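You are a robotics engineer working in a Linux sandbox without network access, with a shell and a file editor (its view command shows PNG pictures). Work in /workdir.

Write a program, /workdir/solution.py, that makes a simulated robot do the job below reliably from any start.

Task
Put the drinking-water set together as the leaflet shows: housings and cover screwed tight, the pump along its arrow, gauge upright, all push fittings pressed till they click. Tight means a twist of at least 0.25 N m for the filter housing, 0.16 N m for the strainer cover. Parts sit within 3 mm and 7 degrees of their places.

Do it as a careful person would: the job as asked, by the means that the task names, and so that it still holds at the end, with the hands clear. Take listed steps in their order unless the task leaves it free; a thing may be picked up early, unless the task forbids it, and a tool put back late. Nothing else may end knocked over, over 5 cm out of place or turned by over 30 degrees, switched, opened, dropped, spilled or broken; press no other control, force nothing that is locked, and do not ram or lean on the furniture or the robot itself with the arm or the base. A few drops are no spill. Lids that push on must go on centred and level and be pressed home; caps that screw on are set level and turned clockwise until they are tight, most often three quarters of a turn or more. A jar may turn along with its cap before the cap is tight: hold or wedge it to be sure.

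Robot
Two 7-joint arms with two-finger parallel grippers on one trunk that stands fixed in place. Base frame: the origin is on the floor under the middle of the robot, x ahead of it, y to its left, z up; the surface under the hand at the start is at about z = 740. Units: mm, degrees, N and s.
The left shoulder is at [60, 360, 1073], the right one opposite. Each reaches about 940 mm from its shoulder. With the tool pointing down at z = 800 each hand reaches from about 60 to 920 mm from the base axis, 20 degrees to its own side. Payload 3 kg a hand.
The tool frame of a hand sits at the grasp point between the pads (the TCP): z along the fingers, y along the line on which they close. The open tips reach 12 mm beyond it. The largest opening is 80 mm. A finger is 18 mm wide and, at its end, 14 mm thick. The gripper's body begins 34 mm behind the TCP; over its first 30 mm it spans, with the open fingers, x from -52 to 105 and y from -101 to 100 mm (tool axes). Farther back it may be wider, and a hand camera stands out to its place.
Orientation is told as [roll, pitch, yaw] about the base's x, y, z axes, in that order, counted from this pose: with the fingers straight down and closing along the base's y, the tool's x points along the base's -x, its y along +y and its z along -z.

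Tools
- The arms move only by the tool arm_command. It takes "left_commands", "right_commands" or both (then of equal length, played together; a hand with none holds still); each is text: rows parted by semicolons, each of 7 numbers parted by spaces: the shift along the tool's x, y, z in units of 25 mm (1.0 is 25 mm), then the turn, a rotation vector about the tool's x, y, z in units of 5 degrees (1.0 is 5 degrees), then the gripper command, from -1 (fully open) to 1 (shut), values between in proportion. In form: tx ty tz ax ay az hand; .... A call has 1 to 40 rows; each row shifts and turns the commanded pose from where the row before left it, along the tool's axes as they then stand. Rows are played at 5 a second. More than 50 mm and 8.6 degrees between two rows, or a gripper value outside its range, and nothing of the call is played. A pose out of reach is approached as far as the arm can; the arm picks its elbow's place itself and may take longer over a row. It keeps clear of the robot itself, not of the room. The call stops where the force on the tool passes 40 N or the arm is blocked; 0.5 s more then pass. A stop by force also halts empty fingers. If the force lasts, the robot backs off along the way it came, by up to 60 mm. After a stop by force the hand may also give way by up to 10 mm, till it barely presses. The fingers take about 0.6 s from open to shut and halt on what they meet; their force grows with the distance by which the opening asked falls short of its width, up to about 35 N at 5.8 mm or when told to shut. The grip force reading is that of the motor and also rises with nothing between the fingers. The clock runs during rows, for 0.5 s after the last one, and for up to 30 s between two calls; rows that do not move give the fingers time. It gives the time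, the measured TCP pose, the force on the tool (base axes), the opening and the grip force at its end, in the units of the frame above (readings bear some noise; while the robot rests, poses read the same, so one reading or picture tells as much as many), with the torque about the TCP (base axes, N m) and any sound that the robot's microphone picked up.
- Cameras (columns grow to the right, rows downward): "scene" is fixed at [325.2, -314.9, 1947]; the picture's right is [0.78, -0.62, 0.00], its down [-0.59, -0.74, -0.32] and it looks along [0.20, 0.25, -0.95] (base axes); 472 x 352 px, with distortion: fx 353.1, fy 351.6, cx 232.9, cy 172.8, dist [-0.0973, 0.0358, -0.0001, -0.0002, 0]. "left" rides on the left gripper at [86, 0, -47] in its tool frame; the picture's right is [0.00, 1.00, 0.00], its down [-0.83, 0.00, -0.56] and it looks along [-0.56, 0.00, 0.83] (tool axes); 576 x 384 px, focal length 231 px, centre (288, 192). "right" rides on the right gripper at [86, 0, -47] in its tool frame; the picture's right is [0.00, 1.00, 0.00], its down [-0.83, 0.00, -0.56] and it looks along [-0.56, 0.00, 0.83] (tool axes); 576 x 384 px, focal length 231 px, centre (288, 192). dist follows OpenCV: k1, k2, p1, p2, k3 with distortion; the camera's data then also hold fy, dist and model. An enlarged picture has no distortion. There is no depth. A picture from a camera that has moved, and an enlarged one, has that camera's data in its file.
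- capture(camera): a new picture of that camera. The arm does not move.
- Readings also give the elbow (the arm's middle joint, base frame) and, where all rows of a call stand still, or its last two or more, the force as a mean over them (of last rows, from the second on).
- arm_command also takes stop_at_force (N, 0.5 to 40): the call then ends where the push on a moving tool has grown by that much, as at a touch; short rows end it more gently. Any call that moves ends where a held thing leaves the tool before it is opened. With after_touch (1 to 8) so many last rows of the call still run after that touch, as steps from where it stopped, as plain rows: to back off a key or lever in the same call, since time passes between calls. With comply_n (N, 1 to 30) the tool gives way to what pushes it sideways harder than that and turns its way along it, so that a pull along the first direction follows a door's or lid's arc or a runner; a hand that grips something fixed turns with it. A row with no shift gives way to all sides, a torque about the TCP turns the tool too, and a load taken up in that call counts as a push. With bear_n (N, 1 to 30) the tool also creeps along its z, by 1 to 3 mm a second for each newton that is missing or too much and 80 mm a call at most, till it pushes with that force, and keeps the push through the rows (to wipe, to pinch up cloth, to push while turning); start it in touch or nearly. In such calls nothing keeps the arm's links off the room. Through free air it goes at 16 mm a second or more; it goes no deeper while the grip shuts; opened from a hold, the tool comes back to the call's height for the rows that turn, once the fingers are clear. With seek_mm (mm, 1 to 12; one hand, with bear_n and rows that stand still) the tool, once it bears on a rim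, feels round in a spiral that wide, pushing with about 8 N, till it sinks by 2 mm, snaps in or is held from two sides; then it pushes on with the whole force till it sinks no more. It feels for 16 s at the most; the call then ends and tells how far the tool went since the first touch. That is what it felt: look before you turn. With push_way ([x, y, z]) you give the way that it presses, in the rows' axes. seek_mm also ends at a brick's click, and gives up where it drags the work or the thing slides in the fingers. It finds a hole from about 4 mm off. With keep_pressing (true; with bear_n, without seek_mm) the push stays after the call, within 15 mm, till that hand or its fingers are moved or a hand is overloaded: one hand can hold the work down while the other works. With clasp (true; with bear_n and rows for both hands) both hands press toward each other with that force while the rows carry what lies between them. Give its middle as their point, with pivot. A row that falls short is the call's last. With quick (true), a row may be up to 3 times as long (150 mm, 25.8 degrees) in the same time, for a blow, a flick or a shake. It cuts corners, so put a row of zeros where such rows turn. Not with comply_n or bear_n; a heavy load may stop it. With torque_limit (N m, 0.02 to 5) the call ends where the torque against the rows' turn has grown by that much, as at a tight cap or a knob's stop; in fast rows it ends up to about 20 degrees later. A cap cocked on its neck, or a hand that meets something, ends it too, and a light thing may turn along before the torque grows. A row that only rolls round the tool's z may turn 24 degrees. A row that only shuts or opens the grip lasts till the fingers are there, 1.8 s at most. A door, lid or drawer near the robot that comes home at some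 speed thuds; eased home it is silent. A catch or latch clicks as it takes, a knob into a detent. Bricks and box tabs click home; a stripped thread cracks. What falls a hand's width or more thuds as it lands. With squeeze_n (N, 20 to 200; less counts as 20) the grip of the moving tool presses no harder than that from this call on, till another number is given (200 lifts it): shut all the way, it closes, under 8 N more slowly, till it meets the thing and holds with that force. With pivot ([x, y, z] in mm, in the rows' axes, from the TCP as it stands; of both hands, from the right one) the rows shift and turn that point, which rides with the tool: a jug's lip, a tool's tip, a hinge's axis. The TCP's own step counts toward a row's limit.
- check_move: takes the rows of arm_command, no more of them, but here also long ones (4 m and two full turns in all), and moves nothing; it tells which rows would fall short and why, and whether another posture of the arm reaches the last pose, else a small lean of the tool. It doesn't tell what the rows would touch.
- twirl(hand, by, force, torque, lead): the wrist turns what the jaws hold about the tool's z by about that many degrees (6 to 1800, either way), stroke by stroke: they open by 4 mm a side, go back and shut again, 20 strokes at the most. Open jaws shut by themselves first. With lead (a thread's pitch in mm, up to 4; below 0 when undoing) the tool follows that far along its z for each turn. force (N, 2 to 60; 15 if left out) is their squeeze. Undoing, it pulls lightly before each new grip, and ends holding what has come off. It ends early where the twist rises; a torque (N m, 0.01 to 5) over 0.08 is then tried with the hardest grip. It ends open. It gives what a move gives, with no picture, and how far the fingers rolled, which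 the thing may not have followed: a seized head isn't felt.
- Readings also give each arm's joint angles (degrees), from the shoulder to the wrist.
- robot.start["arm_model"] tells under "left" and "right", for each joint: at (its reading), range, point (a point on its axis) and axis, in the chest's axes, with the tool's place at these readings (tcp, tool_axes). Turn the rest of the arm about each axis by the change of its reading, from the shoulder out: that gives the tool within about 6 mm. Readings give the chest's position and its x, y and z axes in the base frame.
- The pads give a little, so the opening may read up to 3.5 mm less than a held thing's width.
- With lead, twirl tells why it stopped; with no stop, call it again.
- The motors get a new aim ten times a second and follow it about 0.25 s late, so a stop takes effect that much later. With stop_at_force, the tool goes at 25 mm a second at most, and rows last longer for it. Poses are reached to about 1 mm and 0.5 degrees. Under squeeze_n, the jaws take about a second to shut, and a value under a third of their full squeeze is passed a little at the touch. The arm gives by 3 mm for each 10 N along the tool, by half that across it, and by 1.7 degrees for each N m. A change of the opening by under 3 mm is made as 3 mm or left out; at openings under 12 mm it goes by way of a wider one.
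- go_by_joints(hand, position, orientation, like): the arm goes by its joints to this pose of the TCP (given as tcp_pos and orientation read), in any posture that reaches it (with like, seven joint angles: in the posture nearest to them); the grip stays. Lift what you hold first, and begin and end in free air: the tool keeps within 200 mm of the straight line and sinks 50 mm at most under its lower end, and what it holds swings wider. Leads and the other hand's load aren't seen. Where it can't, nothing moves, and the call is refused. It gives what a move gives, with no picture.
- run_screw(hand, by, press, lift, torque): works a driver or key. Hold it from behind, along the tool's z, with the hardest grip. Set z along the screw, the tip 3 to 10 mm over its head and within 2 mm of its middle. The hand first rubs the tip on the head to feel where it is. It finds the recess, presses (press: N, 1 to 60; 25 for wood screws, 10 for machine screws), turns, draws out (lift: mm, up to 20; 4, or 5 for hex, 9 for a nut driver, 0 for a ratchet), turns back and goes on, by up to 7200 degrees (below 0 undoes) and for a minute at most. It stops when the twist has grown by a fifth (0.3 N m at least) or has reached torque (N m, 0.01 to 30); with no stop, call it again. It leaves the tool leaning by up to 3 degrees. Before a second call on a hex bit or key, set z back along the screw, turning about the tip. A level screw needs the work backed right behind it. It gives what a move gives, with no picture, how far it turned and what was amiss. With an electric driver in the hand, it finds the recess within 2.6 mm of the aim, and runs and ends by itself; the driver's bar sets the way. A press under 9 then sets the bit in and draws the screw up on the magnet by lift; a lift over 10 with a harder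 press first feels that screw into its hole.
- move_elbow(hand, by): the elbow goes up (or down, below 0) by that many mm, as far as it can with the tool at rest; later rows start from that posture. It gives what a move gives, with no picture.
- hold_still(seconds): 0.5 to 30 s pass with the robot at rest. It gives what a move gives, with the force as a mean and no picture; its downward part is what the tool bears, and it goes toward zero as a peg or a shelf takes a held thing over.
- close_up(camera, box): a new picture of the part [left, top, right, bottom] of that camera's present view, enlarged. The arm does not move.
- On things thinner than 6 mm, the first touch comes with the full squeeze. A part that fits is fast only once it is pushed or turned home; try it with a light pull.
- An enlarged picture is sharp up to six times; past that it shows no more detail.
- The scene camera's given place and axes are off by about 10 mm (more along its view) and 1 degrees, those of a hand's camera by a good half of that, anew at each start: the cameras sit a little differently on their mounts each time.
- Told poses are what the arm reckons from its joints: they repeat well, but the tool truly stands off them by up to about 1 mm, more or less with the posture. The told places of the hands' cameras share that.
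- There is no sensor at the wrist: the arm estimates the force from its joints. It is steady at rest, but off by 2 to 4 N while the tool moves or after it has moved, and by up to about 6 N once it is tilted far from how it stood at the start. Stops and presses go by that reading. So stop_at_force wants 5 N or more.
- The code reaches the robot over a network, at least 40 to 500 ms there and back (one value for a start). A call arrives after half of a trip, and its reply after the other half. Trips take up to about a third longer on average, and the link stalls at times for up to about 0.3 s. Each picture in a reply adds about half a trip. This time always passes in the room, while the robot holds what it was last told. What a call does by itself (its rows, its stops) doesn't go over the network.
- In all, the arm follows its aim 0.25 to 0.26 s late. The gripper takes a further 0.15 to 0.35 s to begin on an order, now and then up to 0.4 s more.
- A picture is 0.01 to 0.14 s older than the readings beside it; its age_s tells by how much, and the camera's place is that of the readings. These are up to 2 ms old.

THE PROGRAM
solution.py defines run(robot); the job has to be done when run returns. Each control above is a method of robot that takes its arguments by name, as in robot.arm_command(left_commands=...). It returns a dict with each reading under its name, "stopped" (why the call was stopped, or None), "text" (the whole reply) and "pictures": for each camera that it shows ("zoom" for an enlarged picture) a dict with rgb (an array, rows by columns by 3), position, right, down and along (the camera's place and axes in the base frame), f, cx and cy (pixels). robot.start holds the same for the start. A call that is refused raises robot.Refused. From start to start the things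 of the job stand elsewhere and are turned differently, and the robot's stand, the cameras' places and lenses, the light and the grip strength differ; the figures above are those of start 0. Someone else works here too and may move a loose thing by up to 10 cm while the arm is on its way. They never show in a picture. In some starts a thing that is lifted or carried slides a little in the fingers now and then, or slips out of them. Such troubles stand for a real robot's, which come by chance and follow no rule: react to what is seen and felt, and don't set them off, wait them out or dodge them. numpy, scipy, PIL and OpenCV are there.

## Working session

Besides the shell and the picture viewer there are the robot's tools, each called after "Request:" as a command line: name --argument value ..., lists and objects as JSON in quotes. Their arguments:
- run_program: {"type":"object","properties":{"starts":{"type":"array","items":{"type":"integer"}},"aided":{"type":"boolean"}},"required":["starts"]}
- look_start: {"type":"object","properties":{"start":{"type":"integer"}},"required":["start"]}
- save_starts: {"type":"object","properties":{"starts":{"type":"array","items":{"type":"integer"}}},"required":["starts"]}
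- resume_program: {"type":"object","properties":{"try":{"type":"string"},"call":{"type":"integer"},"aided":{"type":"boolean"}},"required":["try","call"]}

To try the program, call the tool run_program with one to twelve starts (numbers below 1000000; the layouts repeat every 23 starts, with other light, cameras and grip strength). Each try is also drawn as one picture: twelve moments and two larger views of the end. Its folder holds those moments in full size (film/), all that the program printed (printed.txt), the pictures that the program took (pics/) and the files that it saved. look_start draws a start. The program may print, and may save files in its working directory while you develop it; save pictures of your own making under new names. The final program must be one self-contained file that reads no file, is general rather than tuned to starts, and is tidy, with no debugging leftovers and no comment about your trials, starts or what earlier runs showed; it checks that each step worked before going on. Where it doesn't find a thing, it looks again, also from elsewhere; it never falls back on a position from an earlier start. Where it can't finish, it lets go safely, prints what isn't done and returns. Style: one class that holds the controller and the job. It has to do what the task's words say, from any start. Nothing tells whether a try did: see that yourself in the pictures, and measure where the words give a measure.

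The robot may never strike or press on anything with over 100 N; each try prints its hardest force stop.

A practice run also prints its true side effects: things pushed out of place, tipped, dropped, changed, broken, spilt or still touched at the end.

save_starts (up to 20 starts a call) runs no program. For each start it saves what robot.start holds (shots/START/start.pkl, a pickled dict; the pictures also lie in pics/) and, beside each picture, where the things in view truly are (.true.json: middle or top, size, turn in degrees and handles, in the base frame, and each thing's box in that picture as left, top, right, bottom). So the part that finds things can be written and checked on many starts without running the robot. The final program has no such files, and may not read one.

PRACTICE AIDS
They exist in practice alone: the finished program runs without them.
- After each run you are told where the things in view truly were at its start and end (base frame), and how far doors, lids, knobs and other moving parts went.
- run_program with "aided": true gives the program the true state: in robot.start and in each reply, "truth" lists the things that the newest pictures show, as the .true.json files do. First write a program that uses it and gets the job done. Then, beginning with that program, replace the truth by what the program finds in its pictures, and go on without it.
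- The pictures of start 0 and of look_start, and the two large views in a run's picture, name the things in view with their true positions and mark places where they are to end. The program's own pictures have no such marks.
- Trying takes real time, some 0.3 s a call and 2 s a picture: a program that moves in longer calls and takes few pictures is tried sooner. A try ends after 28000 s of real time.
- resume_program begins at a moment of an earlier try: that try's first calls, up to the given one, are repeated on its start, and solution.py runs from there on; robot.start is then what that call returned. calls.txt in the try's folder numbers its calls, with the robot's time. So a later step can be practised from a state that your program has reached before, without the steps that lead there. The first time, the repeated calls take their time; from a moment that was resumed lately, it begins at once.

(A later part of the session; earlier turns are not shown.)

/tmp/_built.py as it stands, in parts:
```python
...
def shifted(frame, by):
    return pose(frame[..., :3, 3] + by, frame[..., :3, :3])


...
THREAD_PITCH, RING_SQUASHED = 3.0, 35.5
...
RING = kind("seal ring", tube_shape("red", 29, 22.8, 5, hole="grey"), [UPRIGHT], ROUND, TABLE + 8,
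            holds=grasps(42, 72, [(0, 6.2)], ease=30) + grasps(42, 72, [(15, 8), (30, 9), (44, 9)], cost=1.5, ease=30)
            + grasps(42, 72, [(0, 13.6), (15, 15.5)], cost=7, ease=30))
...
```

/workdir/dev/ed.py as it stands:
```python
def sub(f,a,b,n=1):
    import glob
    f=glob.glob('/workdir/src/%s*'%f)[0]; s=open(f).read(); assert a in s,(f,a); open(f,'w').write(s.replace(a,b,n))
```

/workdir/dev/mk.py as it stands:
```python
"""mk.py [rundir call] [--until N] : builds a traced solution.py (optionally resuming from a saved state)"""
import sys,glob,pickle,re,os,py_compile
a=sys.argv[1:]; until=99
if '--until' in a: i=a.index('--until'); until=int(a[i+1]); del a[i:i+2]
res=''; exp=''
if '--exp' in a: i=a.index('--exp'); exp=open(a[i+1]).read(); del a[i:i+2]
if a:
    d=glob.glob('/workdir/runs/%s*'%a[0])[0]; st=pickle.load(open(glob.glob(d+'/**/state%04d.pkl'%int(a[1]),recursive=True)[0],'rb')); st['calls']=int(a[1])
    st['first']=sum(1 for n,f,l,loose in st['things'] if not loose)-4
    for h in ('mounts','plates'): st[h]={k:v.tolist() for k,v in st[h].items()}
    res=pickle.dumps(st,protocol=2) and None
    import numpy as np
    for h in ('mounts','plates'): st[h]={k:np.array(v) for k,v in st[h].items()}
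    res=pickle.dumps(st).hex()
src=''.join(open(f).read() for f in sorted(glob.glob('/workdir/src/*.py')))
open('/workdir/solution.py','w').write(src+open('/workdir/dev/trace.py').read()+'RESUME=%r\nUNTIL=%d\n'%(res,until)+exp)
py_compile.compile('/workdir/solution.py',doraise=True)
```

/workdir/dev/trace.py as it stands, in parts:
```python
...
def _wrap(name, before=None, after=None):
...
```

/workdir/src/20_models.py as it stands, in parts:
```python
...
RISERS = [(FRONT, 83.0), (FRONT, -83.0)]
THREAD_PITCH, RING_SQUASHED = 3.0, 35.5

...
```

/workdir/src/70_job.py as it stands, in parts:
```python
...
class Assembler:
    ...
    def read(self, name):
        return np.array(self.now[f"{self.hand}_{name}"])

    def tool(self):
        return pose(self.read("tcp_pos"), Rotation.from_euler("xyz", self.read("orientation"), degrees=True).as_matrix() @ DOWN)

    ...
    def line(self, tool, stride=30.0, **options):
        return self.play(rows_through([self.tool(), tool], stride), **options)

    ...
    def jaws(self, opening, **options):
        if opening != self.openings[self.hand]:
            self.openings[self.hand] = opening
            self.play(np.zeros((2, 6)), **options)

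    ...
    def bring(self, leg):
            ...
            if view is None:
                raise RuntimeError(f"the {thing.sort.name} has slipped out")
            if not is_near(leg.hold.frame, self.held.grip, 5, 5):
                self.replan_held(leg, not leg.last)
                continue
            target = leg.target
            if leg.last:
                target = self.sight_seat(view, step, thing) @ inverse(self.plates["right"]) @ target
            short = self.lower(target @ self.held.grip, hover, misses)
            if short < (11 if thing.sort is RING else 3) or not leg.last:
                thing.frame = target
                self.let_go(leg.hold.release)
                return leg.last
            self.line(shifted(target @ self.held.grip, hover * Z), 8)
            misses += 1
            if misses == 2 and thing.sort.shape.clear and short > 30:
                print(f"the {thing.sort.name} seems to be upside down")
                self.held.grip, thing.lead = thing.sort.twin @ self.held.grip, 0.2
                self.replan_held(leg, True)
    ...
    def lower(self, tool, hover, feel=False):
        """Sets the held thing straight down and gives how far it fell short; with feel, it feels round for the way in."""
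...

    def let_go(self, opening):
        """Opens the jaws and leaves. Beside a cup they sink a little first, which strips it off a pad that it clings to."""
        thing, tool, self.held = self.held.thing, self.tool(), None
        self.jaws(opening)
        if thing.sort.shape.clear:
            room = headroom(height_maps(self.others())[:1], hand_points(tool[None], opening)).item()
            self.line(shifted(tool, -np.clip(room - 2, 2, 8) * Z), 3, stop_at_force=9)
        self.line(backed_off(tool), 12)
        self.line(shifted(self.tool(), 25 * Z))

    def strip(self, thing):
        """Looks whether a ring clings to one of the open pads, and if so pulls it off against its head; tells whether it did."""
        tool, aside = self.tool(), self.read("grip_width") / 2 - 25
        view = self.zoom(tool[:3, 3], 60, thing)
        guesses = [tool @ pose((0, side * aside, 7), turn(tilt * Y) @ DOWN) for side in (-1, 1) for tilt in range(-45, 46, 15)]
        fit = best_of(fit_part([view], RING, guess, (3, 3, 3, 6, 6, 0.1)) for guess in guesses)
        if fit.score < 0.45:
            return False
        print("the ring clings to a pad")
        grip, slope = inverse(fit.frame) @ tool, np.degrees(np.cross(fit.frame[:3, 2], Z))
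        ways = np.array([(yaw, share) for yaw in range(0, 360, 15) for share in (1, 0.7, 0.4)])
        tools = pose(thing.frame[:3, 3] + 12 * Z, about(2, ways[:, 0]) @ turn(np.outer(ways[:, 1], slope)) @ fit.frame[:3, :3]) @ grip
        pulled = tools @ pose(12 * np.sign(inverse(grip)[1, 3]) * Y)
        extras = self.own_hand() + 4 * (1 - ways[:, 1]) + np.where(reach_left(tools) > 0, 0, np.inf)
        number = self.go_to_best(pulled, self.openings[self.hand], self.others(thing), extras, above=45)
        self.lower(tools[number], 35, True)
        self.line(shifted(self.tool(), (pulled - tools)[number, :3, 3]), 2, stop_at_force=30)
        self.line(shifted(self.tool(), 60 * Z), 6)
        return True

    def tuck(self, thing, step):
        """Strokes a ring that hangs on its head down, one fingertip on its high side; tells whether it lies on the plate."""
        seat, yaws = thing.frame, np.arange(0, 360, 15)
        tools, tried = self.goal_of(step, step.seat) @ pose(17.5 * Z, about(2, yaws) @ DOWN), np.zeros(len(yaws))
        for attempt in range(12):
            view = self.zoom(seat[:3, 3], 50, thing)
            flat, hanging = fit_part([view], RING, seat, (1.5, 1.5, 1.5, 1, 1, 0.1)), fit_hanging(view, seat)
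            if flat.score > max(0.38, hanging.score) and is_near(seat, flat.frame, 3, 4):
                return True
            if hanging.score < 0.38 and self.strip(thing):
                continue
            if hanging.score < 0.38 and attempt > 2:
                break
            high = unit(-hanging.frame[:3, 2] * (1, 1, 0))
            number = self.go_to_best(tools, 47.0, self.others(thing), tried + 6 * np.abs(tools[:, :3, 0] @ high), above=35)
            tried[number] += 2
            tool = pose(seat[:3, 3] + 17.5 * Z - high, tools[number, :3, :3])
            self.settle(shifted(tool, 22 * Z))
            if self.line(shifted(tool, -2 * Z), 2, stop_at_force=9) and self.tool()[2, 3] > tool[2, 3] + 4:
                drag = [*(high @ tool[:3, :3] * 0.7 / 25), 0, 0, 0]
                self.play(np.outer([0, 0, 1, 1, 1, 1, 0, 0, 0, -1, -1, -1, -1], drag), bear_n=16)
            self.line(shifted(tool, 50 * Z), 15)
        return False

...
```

```bash
cd /workdir; for f in runs/0{46,49,54}_start*/trace.txt; do awk -v f=$f '/> mount/{c++} c>=1&&c<=3&&/< lower/{print f, $0}' $f; done | cut -c1-140 | awk '{printf "%s | ", substr($0,6)} NR%2==0{print ""}'
```

```text
046_start14/trace.txt     < lower True off [-0.1  0.2 -2.3] F [ 1.3 -0.8  1.4] | 046_start14/trace.txt     < lower True off [ 0.6 -0.6 -3.3] F [1.5 0.1 2. ] | 
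046_start14/trace.txt     < lower True off [ 0.2 -0.5  2.6] F [1.5 1.  1.5] | 046_start15/trace.txt     < lower True off [-0.1  0.3 -2.3] F [-1.3 -1.2  0.5] | 
046_start15/trace.txt     < lower True off [-0.2 -0.  -3.1] F [-0.8 -1.6  1. ] | 046_start15/trace.txt     < lower True off [ 1.  -0.2  2.6] F [-0.8 -1.1  1.5] | 
046_start19/trace.txt     < lower True off [ 0.3 -0.1 -1.6] F [-0.5 -1.3  2. ] | 046_start19/trace.txt     < lower True off [ 1.2 -0.2 -0.2] F [-1.   0.  -3.2] | 
046_start19/trace.txt     < lower False off [0.9 0.5 3.5] F [-1.  -0.7  2.4] | 046_start3/trace.txt     < lower True off [-0.3 -0.3 -2.6] F [ 1.7 -0.3 -0.7] | 
046_start3/trace.txt     < lower True off [ 0.7 -0.1 -0.4] F [-2.4  1.5  3.5] | 046_start3/trace.txt     < lower True off [-0.4 -0.9  0.5] F [-0.5  0.1  4.7] | 
046_start3/trace.txt     < lower True off [ 0.1 -0.2 -1.4] F [ 4.4 -1.4  1.1] | 046_start8/trace.txt     < lower True off [ 0.1 -0.2  0.2] F [-1.2 -0.8  2.6] | 
046_start8/trace.txt     < lower True off [-0.  -0.4 -1.5] F [ 0.2 -2.7  2.6] | 046_start8/trace.txt     < lower True off [ 0.   0.6 -3. ] F [-1.  -0.2  1.8] | 
046_start8/trace.txt     < lower True off [ 0.4  0.2 -0.5] F [ 0.1 -0.3  0.9] | 046_start8/trace.txt     < lower True off [ 0.3 -0.  -0.5] F [ 1.3 -3.   2.9] | 
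049_start26/trace.txt     < lower True off [ 0.1  0.4 -2.6] F [-1.5 -1.5 -0.1] | 049_start26/trace.txt     < lower True off [ 0.1 -0.3 -2.5] F [-1.2  2.6  2. ] | 
049_start26/trace.txt     < lower True off [-0.3  0.1 -2.9] F [-3.   1.9  3.6] | 049_start27/trace.txt     < lower True off [-0.5 -0.5 -2.1] F [0.4 0.1 0.9] | 
049_start27/trace.txt     < lower True off [ 0.5 -0.  -2.1] F [ 0.3 -0.8  4. ] | 049_start27/trace.txt     < lower True off [ 0.3 -0.4 -2.9] F [0.2 0.1 1.2] | 
049_start28/trace.txt     < lower True off [-0.2  0.5 -3.2] F [-1.3 -0.1  2.1] | 049_start28/trace.txt     < lower True off [ 0.1  0.5 -3.1] F [ 0.  -0.5  1.1] | 
049_start28/trace.txt     < lower True off [-0.3  0.5 -3.3] F [0.3 1.  2.5] | 049_start32/trace.txt     < lower True off [-0.4 -0.5 -2.3] F [0.8 0.5 2.3] | 
049_start32/trace.txt     < lower True off [-0.4 -0.1  2.6] F [ 0.7 -0.7 -0.2] | 049_start32/trace.txt     < lower True off [-0.5  0.1 -2.7] F [-0.2 -0.7  2.9] | 
049_start35/trace.txt     < lower True off [ 0.3 -0.5 -1.8] F [0.  2.6 1.7] | 049_start35/trace.txt     < lower True off [-0.2 -0.1 -3.1] F [ 0.7  1.6 -1.4] | 
049_start35/trace.txt     < lower True off [ 0.3  0.4 -3.2] F [1.6 0.6 1.4] | 049_start42/trace.txt     < lower True off [ 0.  -0.8 -2.9] F [1.  0.6 0.1] | 
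049_start42/trace.txt     < lower True off [-0.2  0.2 -1.8] F [ 0.9 -2.   2.3] | 049_start42/trace.txt     < lower True off [-0.4  0.3 -1.1] F [ 2.  -0.5  1.5] | 
049_start42/trace.txt     < lower True off [-0.1  0.2  3.6] F [-0.4  0.1  0. ] | 054_start23/trace.txt     < lower True off [-0.1 -0.7 -2.7] F [-0.2  0.6  1.2] | 
054_start23/trace.txt     < lower True off [-0.9 -1.  -1.6] F [-0.6 -1.3  1.6] | 054_start23/trace.txt     < lower True off [-0.5 -0.3 -0.9] F [-0.1  0.7  1. ] | 
054_start23/trace.txt     < lower True off [ 0.1 -0.2 -1.7] F [-0.2  0.5  0.2] | 054_start34/trace.txt     < lower True off [-1.   0.7 -2.9] F [1.6 0.3 1.3] | 
054_start34/trace.txt     < lower True off [-0.3  0.5 -2.4] F [0.1 0.1 0.8] | 054_start34/trace.txt     < lower True off [ 0.  -0.5  0.8] F [0.1 0.1 1.1] | 
054_start34/trace.txt     < lower True off [ 0.1 -0.6  1. ] F [ 0.5 -1.9  4.8] | 054_start36/trace.txt     < lower True off [ 0.2 -0.3 -3. ] F [ 1.2 -0.3  3.6] | 
054_start36/trace.txt     < lower True off [0.5 0.4 3.3] F [2.9 0.  4. ] | 054_start36/trace.txt     < lower True off [ 0.7 -0.4 -1.6] F [ 0.2 -0.7  3.8] | 
054_start39/trace.txt     < lower True off [-1.  -0.1  3.3] F [ 0.2 -0.9  0.2] | 054_start40/trace.txt     < lower True off [-0.3 -0.2 -1.9] F [ 0.8 -4.  -1.2] | 
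054_start40/trace.txt     < lower True off [-0.1  0.4 -2.3] F [-0.6 -0.8  0.8] | 054_start40/trace.txt     < lower True off [-0.6  0.5 -2. ] F [ 3.9 -0.5  3.1] | 
054_start58/trace.txt     < lower True off [ 0.4  0.1 -2.8] F [0.7 0.1 0.7] | 054_start58/trace.txt     < lower True off [-0.3  0.2 -3.2] F [0.9 0.6 0.2] | 
054_start58/trace.txt     < lower True off [ 0.4  0.1 -1.9] F [3.  2.8 3. ] | 
```

```bash
cd /workdir; for f in runs/0{46,49,54}_start*/trace.txt; do awk -v f=$f '/> mount/{c++} c>=1&&c<=3&&/stop_at_force.: 7/{print f, $0}' $f; done | sed -E 's/runs.//; s/.trace.txt +. arm_command//; s/heard.*//' | cut -c1-140; cat runs/054_start39/calls.txt | sed -n 52,54p; ls runs/054_start39 | head -20
```

```text
046_start14 {'stop_at_force': 7} c=110 t=184.1 tcp [712.  -50.7 797.3] F [1.5 1.  1.5] w 55.2 
046_start15 {'stop_at_force': 7} c=120 t=203.4 tcp [763.2  48.  786.9] F [-0.8 -1.1  1.5] w 55.7 
046_start19 {'stop_at_force': 7} c=85 t=171.9 tcp [ 712.  -163.7  787.8] F [-1.   0.  -3.2] w 56.6 
046_start19 {'stop_at_force': 7} c=116 t=214.6 tcp [ 714.9 -243.8  800.1] F [ 0.7 -1.2  0. ] w 36.5 
046_start19 {'stop_at_force': 7} c=117 t=216.2 tcp [ 715.1 -244.1  796.6] F [-1.  -0.7  2.4] w 36.5 
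046_start8 {'stop_at_force': 7} c=79 t=151.5 tcp [500.4  29.9 754.1] F [-1.2 -0.8  2.6] w 34.4 
046_start8 {'stop_at_force': 7} c=156 t=251.2 tcp [501.2  30.2 754. ] F [ 0.1 -0.3  0.9] w 34.0 
049_start32 {'stop_at_force': 7} c=89 t=162.1 tcp [711.5  36.9 787.5] F [ 0.7 -0.7 -0.2] w 56.5 
049_start42 {'stop_at_force': 7} c=107 t=221.8 tcp [579.6  40.1 752.3] F [ 2.  -0.5  1.5] w 34.4 
049_start42 {'stop_at_force': 7} c=134 t=262.5 tcp [ 711.  -249.2  809. ] F [ 0.5  1.1 -1.1] w 32.5 
049_start42 {'stop_at_force': 7} c=135 t=265.2 tcp [ 711.1 -249.3  797.2] F [-0.4  0.1  0. ] w 35.6 
054_start23 {'stop_at_force': 7} c=93 t=170.1 tcp [688.8 429.8 795.3] F [-0.1  0.7  1. ] w 33.1 
054_start34 {'stop_at_force': 7} c=99 t=182.1 tcp [450.2 189.4 767.6] F [0.1 0.1 1.1] w 54.6 
054_start36 {'stop_at_force': 7} c=103 t=173.1 tcp [711.7  35.7 797.9] F [2.9 0.  4. ] w 55.2 
054_start39 {'stop_at_force': 7} c=53 t=116.5 tcp [ 710.1 -137.3  793. ] F [ 0.2 -0.9  0.2] w 49.9 
52 112.3 s arm_command
53 116.5 s arm_command
54 118.0 s arm_command
calls.txt
f016_1.jpg
f017_2.jpg
f017_3.jpg
f017_4.jpg
f018_5.jpg
f019_6.jpg
f020_7.jpg
f021_8.jpg
f022_9.jpg
f039_10.jpg
f040_11.jpg
f041_12.jpg
f042_13.jpg
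f043_14.jpg
f044_15.jpg
f045_16.jpg
f046_17.jpg
f047_18.jpg
f048_19.jpg
```

```bash
cd /workdir; for f in runs/0{46,49,54}_start*/trace.txt; do awk -v f=$f '/> tuck/{n=0} /hanging/{n++} /< tuck/{printf "%d%s ", n, substr($3,1,1)} END{print f}' $f; done; cat dev/ed.py; cat src/50_arm.py | sed -n 1,112p | grep -n "^def \|^[A-Z_]* =" ; grep -n "reach_left\|def best_of\|def fit_hanging\|def backed_off" src/*.py
```

```text
0T 0T 0T runs/046_start14/trace.txt
0T 0T 0T runs/046_start15/trace.txt
0T 0T runs/046_start19/trace.txt
0T 0T 0T runs/046_start3/trace.txt
0T 0T 0T runs/046_start8/trace.txt
0F 0T 0T runs/049_start26/trace.txt
0T 0T 0T runs/049_start27/trace.txt
0T 0T 0T runs/049_start28/trace.txt
0T 0T 0T runs/049_start32/trace.txt
0T 0T 0T runs/049_start35/trace.txt
0T 0T 0T runs/049_start42/trace.txt
1T 1T 1T runs/054_start23/trace.txt
1T 1T 1T runs/054_start34/trace.txt
1T 2T 1T runs/054_start36/trace.txt
5F runs/054_start39/trace.txt
3T 1T 1T runs/054_start40/trace.txt
1T 1T 1T runs/054_start58/trace.txt
def sub(f,a,b,n=1):
    import glob
    f=glob.glob('/workdir/src/%s*'%f)[0]; s=open(f).read(); assert a in s,(f,a); open(f,'w').write(s.replace(a,b,n))
3:SIDES = {"left": -1, "right": 1}
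4:SHOULDERS = {"left": np.array([60.0, 360.0, 1073.0]), "right": np.array([60.0, -360.0, 1073.0])}
7:LIMITS = np.array([[-164, -99, -164, 33, -164, -33, -209], [164, 99, 164, 174, 164, 179, 119]], float)
11:def shoulder_distance(spots):
16:def about(axis, angles):
27:def arm_at(hand, joints):
38:def reach_left(tools):
44:def posture(hand, tools, like=None):
75:def rows_through(poses, stride, swing=8.0):
87:def rows_text(rows):
91:def straight_pieces(places):
103:CAMERA = pose((86, 0, -47), turn(-CAMERA_TILT * Y) @ turn(90 * Z))
106:def looking(point, bearing, slant, distance, above=10.0):
src/40_find.py:242:def best_of(fits):
src/40_find.py:258:def fit_hanging(view, seat):
src/50_arm.py:38:def reach_left(tools):
src/60_room.py:67:def backed_off(tools, distance=35.0):
src/60_room.py:81:    costs = np.where(reach_left(tools) > 0, awkwardness(tools), np.inf)
src/60_room.py:170:                headroom(maps[:1], carry(tools @ inverse(frames), skin))[0], reach_left(tools).max(0) - 3]
src/70_job.py:455:        extras = self.own_hand() + 4 * (1 - ways[:, 1]) + np.where(reach_left(tools) > 0, 0, np.inf)
```

```bash
cd /workdir; python3 - <<'EOF'
import sys; sys.path.insert(0,'dev')
from ed import sub
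s=open('src/70_job.py').read()
a=s.index("    def strip(self, thing):"); b=s.index("    def tuck(self")
s=s[:a]+s[b:]
open('src/70_job.py','w').write(s)
sub('70','''            if hanging.score < 0.38 and self.strip(thing):
                continue
''','')
sub('70','''            short = self.lower(target @ self.held.grip, hover, misses)
            if short < (11 if thing.sort is RING else 3) or not leg.last:
''','''            short = (self.slip_on if leg.last and thing.sort is RING else self.lower)(target @ self.held.grip, hover, misses)
            if short < 3 or not leg.last:
''')
sub('70','''    def let_go(self, opening):''','''    def slip_on(self, tool, hover, feel):
        """Lowers a ring to just over its head, lets it grow nearly round there and guides it on; gives how far it fell short."""
        short = self.lower(shifted(tool, 11 * Z), hover - 11, feel)
        if short < 3:
            self.jaws(RING_EASED)
            self.line(shifted(tool, -3 * Z), 2, stop_at_force=7)
        return short

    def let_go(self, opening):''')
sub('20','THREAD_PITCH, RING_SQUASHED = 3.0, 35.5','THREAD_PITCH, RING_SQUASHED, RING_EASED = 3.0, 35.5, 50.0')
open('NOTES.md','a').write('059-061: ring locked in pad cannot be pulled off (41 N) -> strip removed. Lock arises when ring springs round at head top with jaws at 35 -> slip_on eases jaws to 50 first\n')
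EOF
cat >> dev/trace.py <<'EOF'
_wrap('slip_on', None, lambda s, r, tool, *a: 'off %s w %s' % ((s.tool() - tool)[:3, 3], s.read('grip_width')))
EOF
python3 dev/mk.py --until 3
```

```text
(no output)
```

Request:
run_program --starts '[39,36,40,26]'

```text
start 39: the program ran to its end; ended at 194 s after 111 calls; force stops 0; side effects: none; picture: runs/062_start39/film.png
truly, at the start (base frame, mm): seal ring middle [565.0, 355.0, 750.0], turned -90.0 degrees; white cartridge middle [541.0, 425.0, 775.0], turned -101.0 degrees; seal ring middle [655.0, 355.0, 750.0], turned -90.0 degrees; black cartridge middle [443.0, -27.0, 775.0], turned 78.0 degrees; seal ring middle [745.0, 355.0, 750.0], turned -90.0 degrees; orange cartridge middle [618.0, 190.0, 775.0], turned 137.0 degrees; strainer mesh middle [824.0, 418.0, 757.0], turned -65.0 degrees; filter housing middle [798.0, -320.0, 768.0], turned -67.0 degrees; filter housing middle [924.0, -421.0, 768.0], turned 76.0 degrees; filter housing middle [815.0, 272.0, 768.0], turned -19.0 degrees; strainer cover middle [489.0, 170.0, 760.0], turned -82.0 degrees; water pump middle [407.0, -158.0, 765.0], turned -90.0 degrees; link pipe middle [409.0, -374.0, 748.0], turned 103.0 degrees; blue hose tail middle [536.0, -2.0, 749.0], turned -170.0 degrees; link pipe middle [686.0, -395.0, 748.0], turned -18.0 degrees; green hose tail middle [509.0, -292.0, 749.0], turned 25.0 degrees
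truly, at the end (base frame, mm): seal ring middle [712.0, 38.0, 766.0], turned 140.0 degrees; white cartridge middle [541.0, 425.0, 775.0], turned -101.0 degrees; seal ring middle [712.0, -139.0, 766.0], turned 66.0 degrees; black cartridge middle [443.0, -27.0, 775.0], turned 78.0 degrees; seal ring middle [712.0, -50.0, 766.0], turned -156.0 degrees; orange cartridge middle [618.0, 190.0, 775.0], turned 137.0 degrees; strainer mesh middle [824.0, 418.0, 757.0], turned -65.0 degrees; filter housing middle [798.0, -320.0, 768.0], turned -67.0 degrees; filter housing middle [924.0, -421.0, 768.0], turned 76.0 degrees; filter housing middle [815.0, 272.0, 768.0], turned -19.0 degrees; strainer cover middle [489.0, 170.0, 760.0], turned -82.0 degrees; water pump middle [407.0, -158.0, 765.0], turned -90.0 degrees; link pipe middle [409.0, -374.0, 748.0], turned 103.0 degrees; blue hose tail middle [536.0, -2.0, 749.0], turned -170.0 degrees; link pipe middle [686.0, -395.0, 748.0], turned -18.0 degrees; green hose tail middle [509.0, -292.0, 749.0], turned 25.0 degrees
the set is together
cpu 49 calls 111

start 36: the program ran to its end; ended at 218 s after 140 calls; force stops 0; side effects: none; picture: runs/062_start36/film.png
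truly, at the start (base frame, mm): seal ring middle [550.0, 354.0, 750.0], turned -63.0 degrees; white cartridge middle [471.0, 88.0, 775.0], turned 98.0 degrees; seal ring middle [631.0, 394.0, 750.0], turned -63.0 degrees; black cartridge middle [824.0, 182.0, 775.0], turned -93.0 degrees; seal ring middle [711.0, 435.0, 750.0], turned -63.0 degrees; orange cartridge middle [493.0, 25.0, 775.0], turned 75.0 degrees; strainer mesh middle [534.0, 138.0, 757.0], turned -95.0 degrees; filter housing middle [766.0, -485.0, 768.0], turned -91.0 degrees; filter housing middle [826.0, -334.0, 768.0], turned -95.0 degrees; filter housing middle [670.0, 251.0, 768.0], turned 101.0 degrees; strainer cover middle [397.0, 81.0, 760.0], turned 141.0 degrees; water pump middle [811.0, -70.0, 765.0], turned -130.0 degrees; link pipe middle [424.0, -491.0, 748.0], turned -4.0 degrees; blue hose tail middle [424.0, -32.0, 749.0], turned -130.0 degrees; link pipe middle [707.0, -296.0, 748.0], turned 9.0 degrees; green hose tail middle [397.0, -342.0, 749.0], turned -13.0 degrees
truly, at the end (base frame, mm): seal ring middle [712.0, 37.0, 766.0], turned -169.0 degrees; white cartridge middle [471.0, 88.0, 775.0], turned 98.0 degrees; seal ring middle [713.0, -50.0, 766.0], turned 146.0 degrees; black cartridge middle [824.0, 182.0, 775.0], turned -93.0 degrees; seal ring middle [713.0, -139.0, 766.0], turned 68.0 degrees; orange cartridge middle [493.0, 25.0, 775.0], turned 75.0 degrees; strainer mesh middle [534.0, 138.0, 757.0], turned -95.0 degrees; filter housing middle [766.0, -485.0, 768.0], turned -91.0 degrees; filter housing middle [826.0, -334.0, 768.0], turned -95.0 degrees; filter housing middle [725.0, 191.0, 768.0], turned 78.0 degrees; strainer cover middle [397.0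, 81.0, 760.0], turned 141.0 degrees; water pump middle [440.0, 201.0, 765.0], turned 28.0 degrees; link pipe middle [424.0, -491.0, 748.0], turned -4.0 degrees; blue hose tail middle [424.0, -32.0, 749.0], turned -130.0 degrees; link pipe middle [707.0, -296.0, 748.0], turned 9.0 degrees; green hose tail middle [397.0, -342.0, 749.0], turned -13.0 degrees
the set is together
cpu 41 calls 140

start 40: the program ran to its end; ended at 207 s after 124 calls; force stops 1, the hardest at 40 N; side effects: none; picture: runs/062_start40/film.png
truly, at the start (base frame, mm): seal ring middle [557.0, 268.0, 750.0], turned -95.0 degrees; white cartridge middle [462.0, 19.0, 775.0], turned -175.0 degrees; seal ring middle [646.0, 260.0, 750.0], turned -95.0 degrees; black cartridge middle [469.0, 232.0, 775.0], turned 10.0 degrees; seal ring middle [736.0, 252.0, 750.0], turned -95.0 degrees; orange cartridge middle [532.0, -146.0, 775.0], turned -179.0 degrees; strainer mesh middle [403.0, 42.0, 757.0], turned -111.0 degrees; filter housing middle [958.0, -408.0, 768.0], turned -21.0 degrees; filter housing middle [800.0, -633.0, 768.0], turned -39.0 degrees; filter housing middle [590.0, 147.0, 768.0], turned -168.0 degrees; strainer cover middle [736.0, 369.0, 760.0], turned -149.0 degrees; water pump middle [760.0, -426.0, 765.0], turned 169.0 degrees; link pipe middle [461.0, -364.0, 748.0], turned 170.0 degrees; blue hose tail middle [469.0, -486.0, 749.0], turned -91.0 degrees; link pipe middle [685.0, -562.0, 748.0], turned 139.0 degrees; green hose tail middle [455.0, -148.0, 749.0], turned -59.0 degrees
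truly, at the end (base frame, mm): seal ring middle [711.0, -239.0, 766.0], turned 155.0 degrees; white cartridge middle [462.0, 19.0, 775.0], turned -175.0 degrees; seal ring middle [713.0, -151.0, 766.0], turned 65.0 degrees; black cartridge middle [469.0, 232.0, 775.0], turned 10.0 degrees; seal ring middle [712.0, -61.0, 766.0], turned -167.0 degrees; orange cartridge middle [532.0, -146.0, 775.0], turned -179.0 degrees; strainer mesh middle [403.0, 42.0, 757.0], turned -111.0 degrees; filter housing middle [958.0, -408.0, 768.0], turned -21.0 degrees; filter housing middle [800.0, -633.0, 768.0], turned -39.0 degrees; filter housing middle [590.0, 147.0, 768.0], turned -168.0 degrees; strainer cover middle [736.0, 369.0, 760.0], turned -149.0 degrees; water pump middle [760.0, -426.0, 765.0], turned 169.0 degrees; link pipe middle [461.0, -364.0, 748.0], turned 170.0 degrees; blue hose tail middle [469.0, -486.0, 749.0], turned -91.0 degrees; link pipe middle [685.0, -562.0, 748.0], turned 139.0 degrees; green hose tail middle [455.0, -148.0, 749.0], turned -59.0 degrees
the set is together
cpu 43 calls 124

start 26: the program ran to its end; ended at 267 s after 167 calls; force stops 0; side effects: none; picture: runs/062_start26/film.png
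truly, at the start (base frame, mm): seal ring middle [504.0, 277.0, 750.0], turned -94.0 degrees; white cartridge middle [783.0, 74.0, 775.0], turned 47.0 degrees; seal ring middle [593.0, 270.0, 750.0], turned -94.0 degrees; black cartridge middle [885.0, 61.0, 775.0], turned -104.0 degrees; seal ring middle [683.0, 264.0, 750.0], turned -94.0 degrees; orange cartridge middle [588.0, 370.0, 775.0], turned -143.0 degrees; strainer mesh middle [832.0, -19.0, 757.0], turned -96.0 degrees; filter housing middle [727.0, -426.0, 768.0], turned -162.0 degrees; filter housing middle [931.0, -503.0, 768.0], turned -98.0 degrees; filter housing middle [526.0, 164.0, 768.0], turned -157.0 degrees; strainer cover middle [504.0, 24.0, 760.0], turned -138.0 degrees; water pump middle [442.0, -488.0, 765.0], turned 123.0 degrees; link pipe middle [472.0, -266.0, 748.0], turned -47.0 degrees; blue hose tail middle [802.0, -218.0, 749.0], turned 119.0 degrees; link pipe middle [806.0, -310.0, 748.0], turned 92.0 degrees; green hose tail middle [376.0, -380.0, 749.0], turned 124.0 degrees
truly, at the end (base frame, mm): seal ring middle [712.0, -237.0, 766.0], turned 42.0 degrees; white cartridge middle [783.0, 74.0, 775.0], turned 47.0 degrees; seal ring middle [712.0, -151.0, 766.0], turned -98.0 degrees; black cartridge middle [885.0, 61.0, 775.0], turned -104.0 degrees; seal ring middle [712.0, -62.0, 766.0], turned -159.0 degrees; orange cartridge middle [588.0, 370.0, 775.0], turned -143.0 degrees; strainer mesh middle [519.0, -180.0, 757.0], turned 120.0 degrees; filter housing middle [727.0, -426.0, 768.0], turned -162.0 degrees; filter housing middle [931.0, -503.0, 768.0], turned -98.0 degrees; filter housing middle [526.0, 164.0, 768.0], turned -157.0 degrees; strainer cover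 middle [504.0, 24.0, 760.0], turned -138.0 degrees; water pump middle [442.0, -488.0, 765.0], turned 123.0 degrees; link pipe middle [472.0, -266.0, 748.0], turned -47.0 degrees; blue hose tail middle [479.0, -110.0, 749.0], turned -60.0 degrees; link pipe middle [806.0, -310.0, 748.0], turned 92.0 degrees; green hose tail middle [376.0, -380.0, 749.0], turned 124.0 degrees
the set is together
cpu 50 calls 167
```

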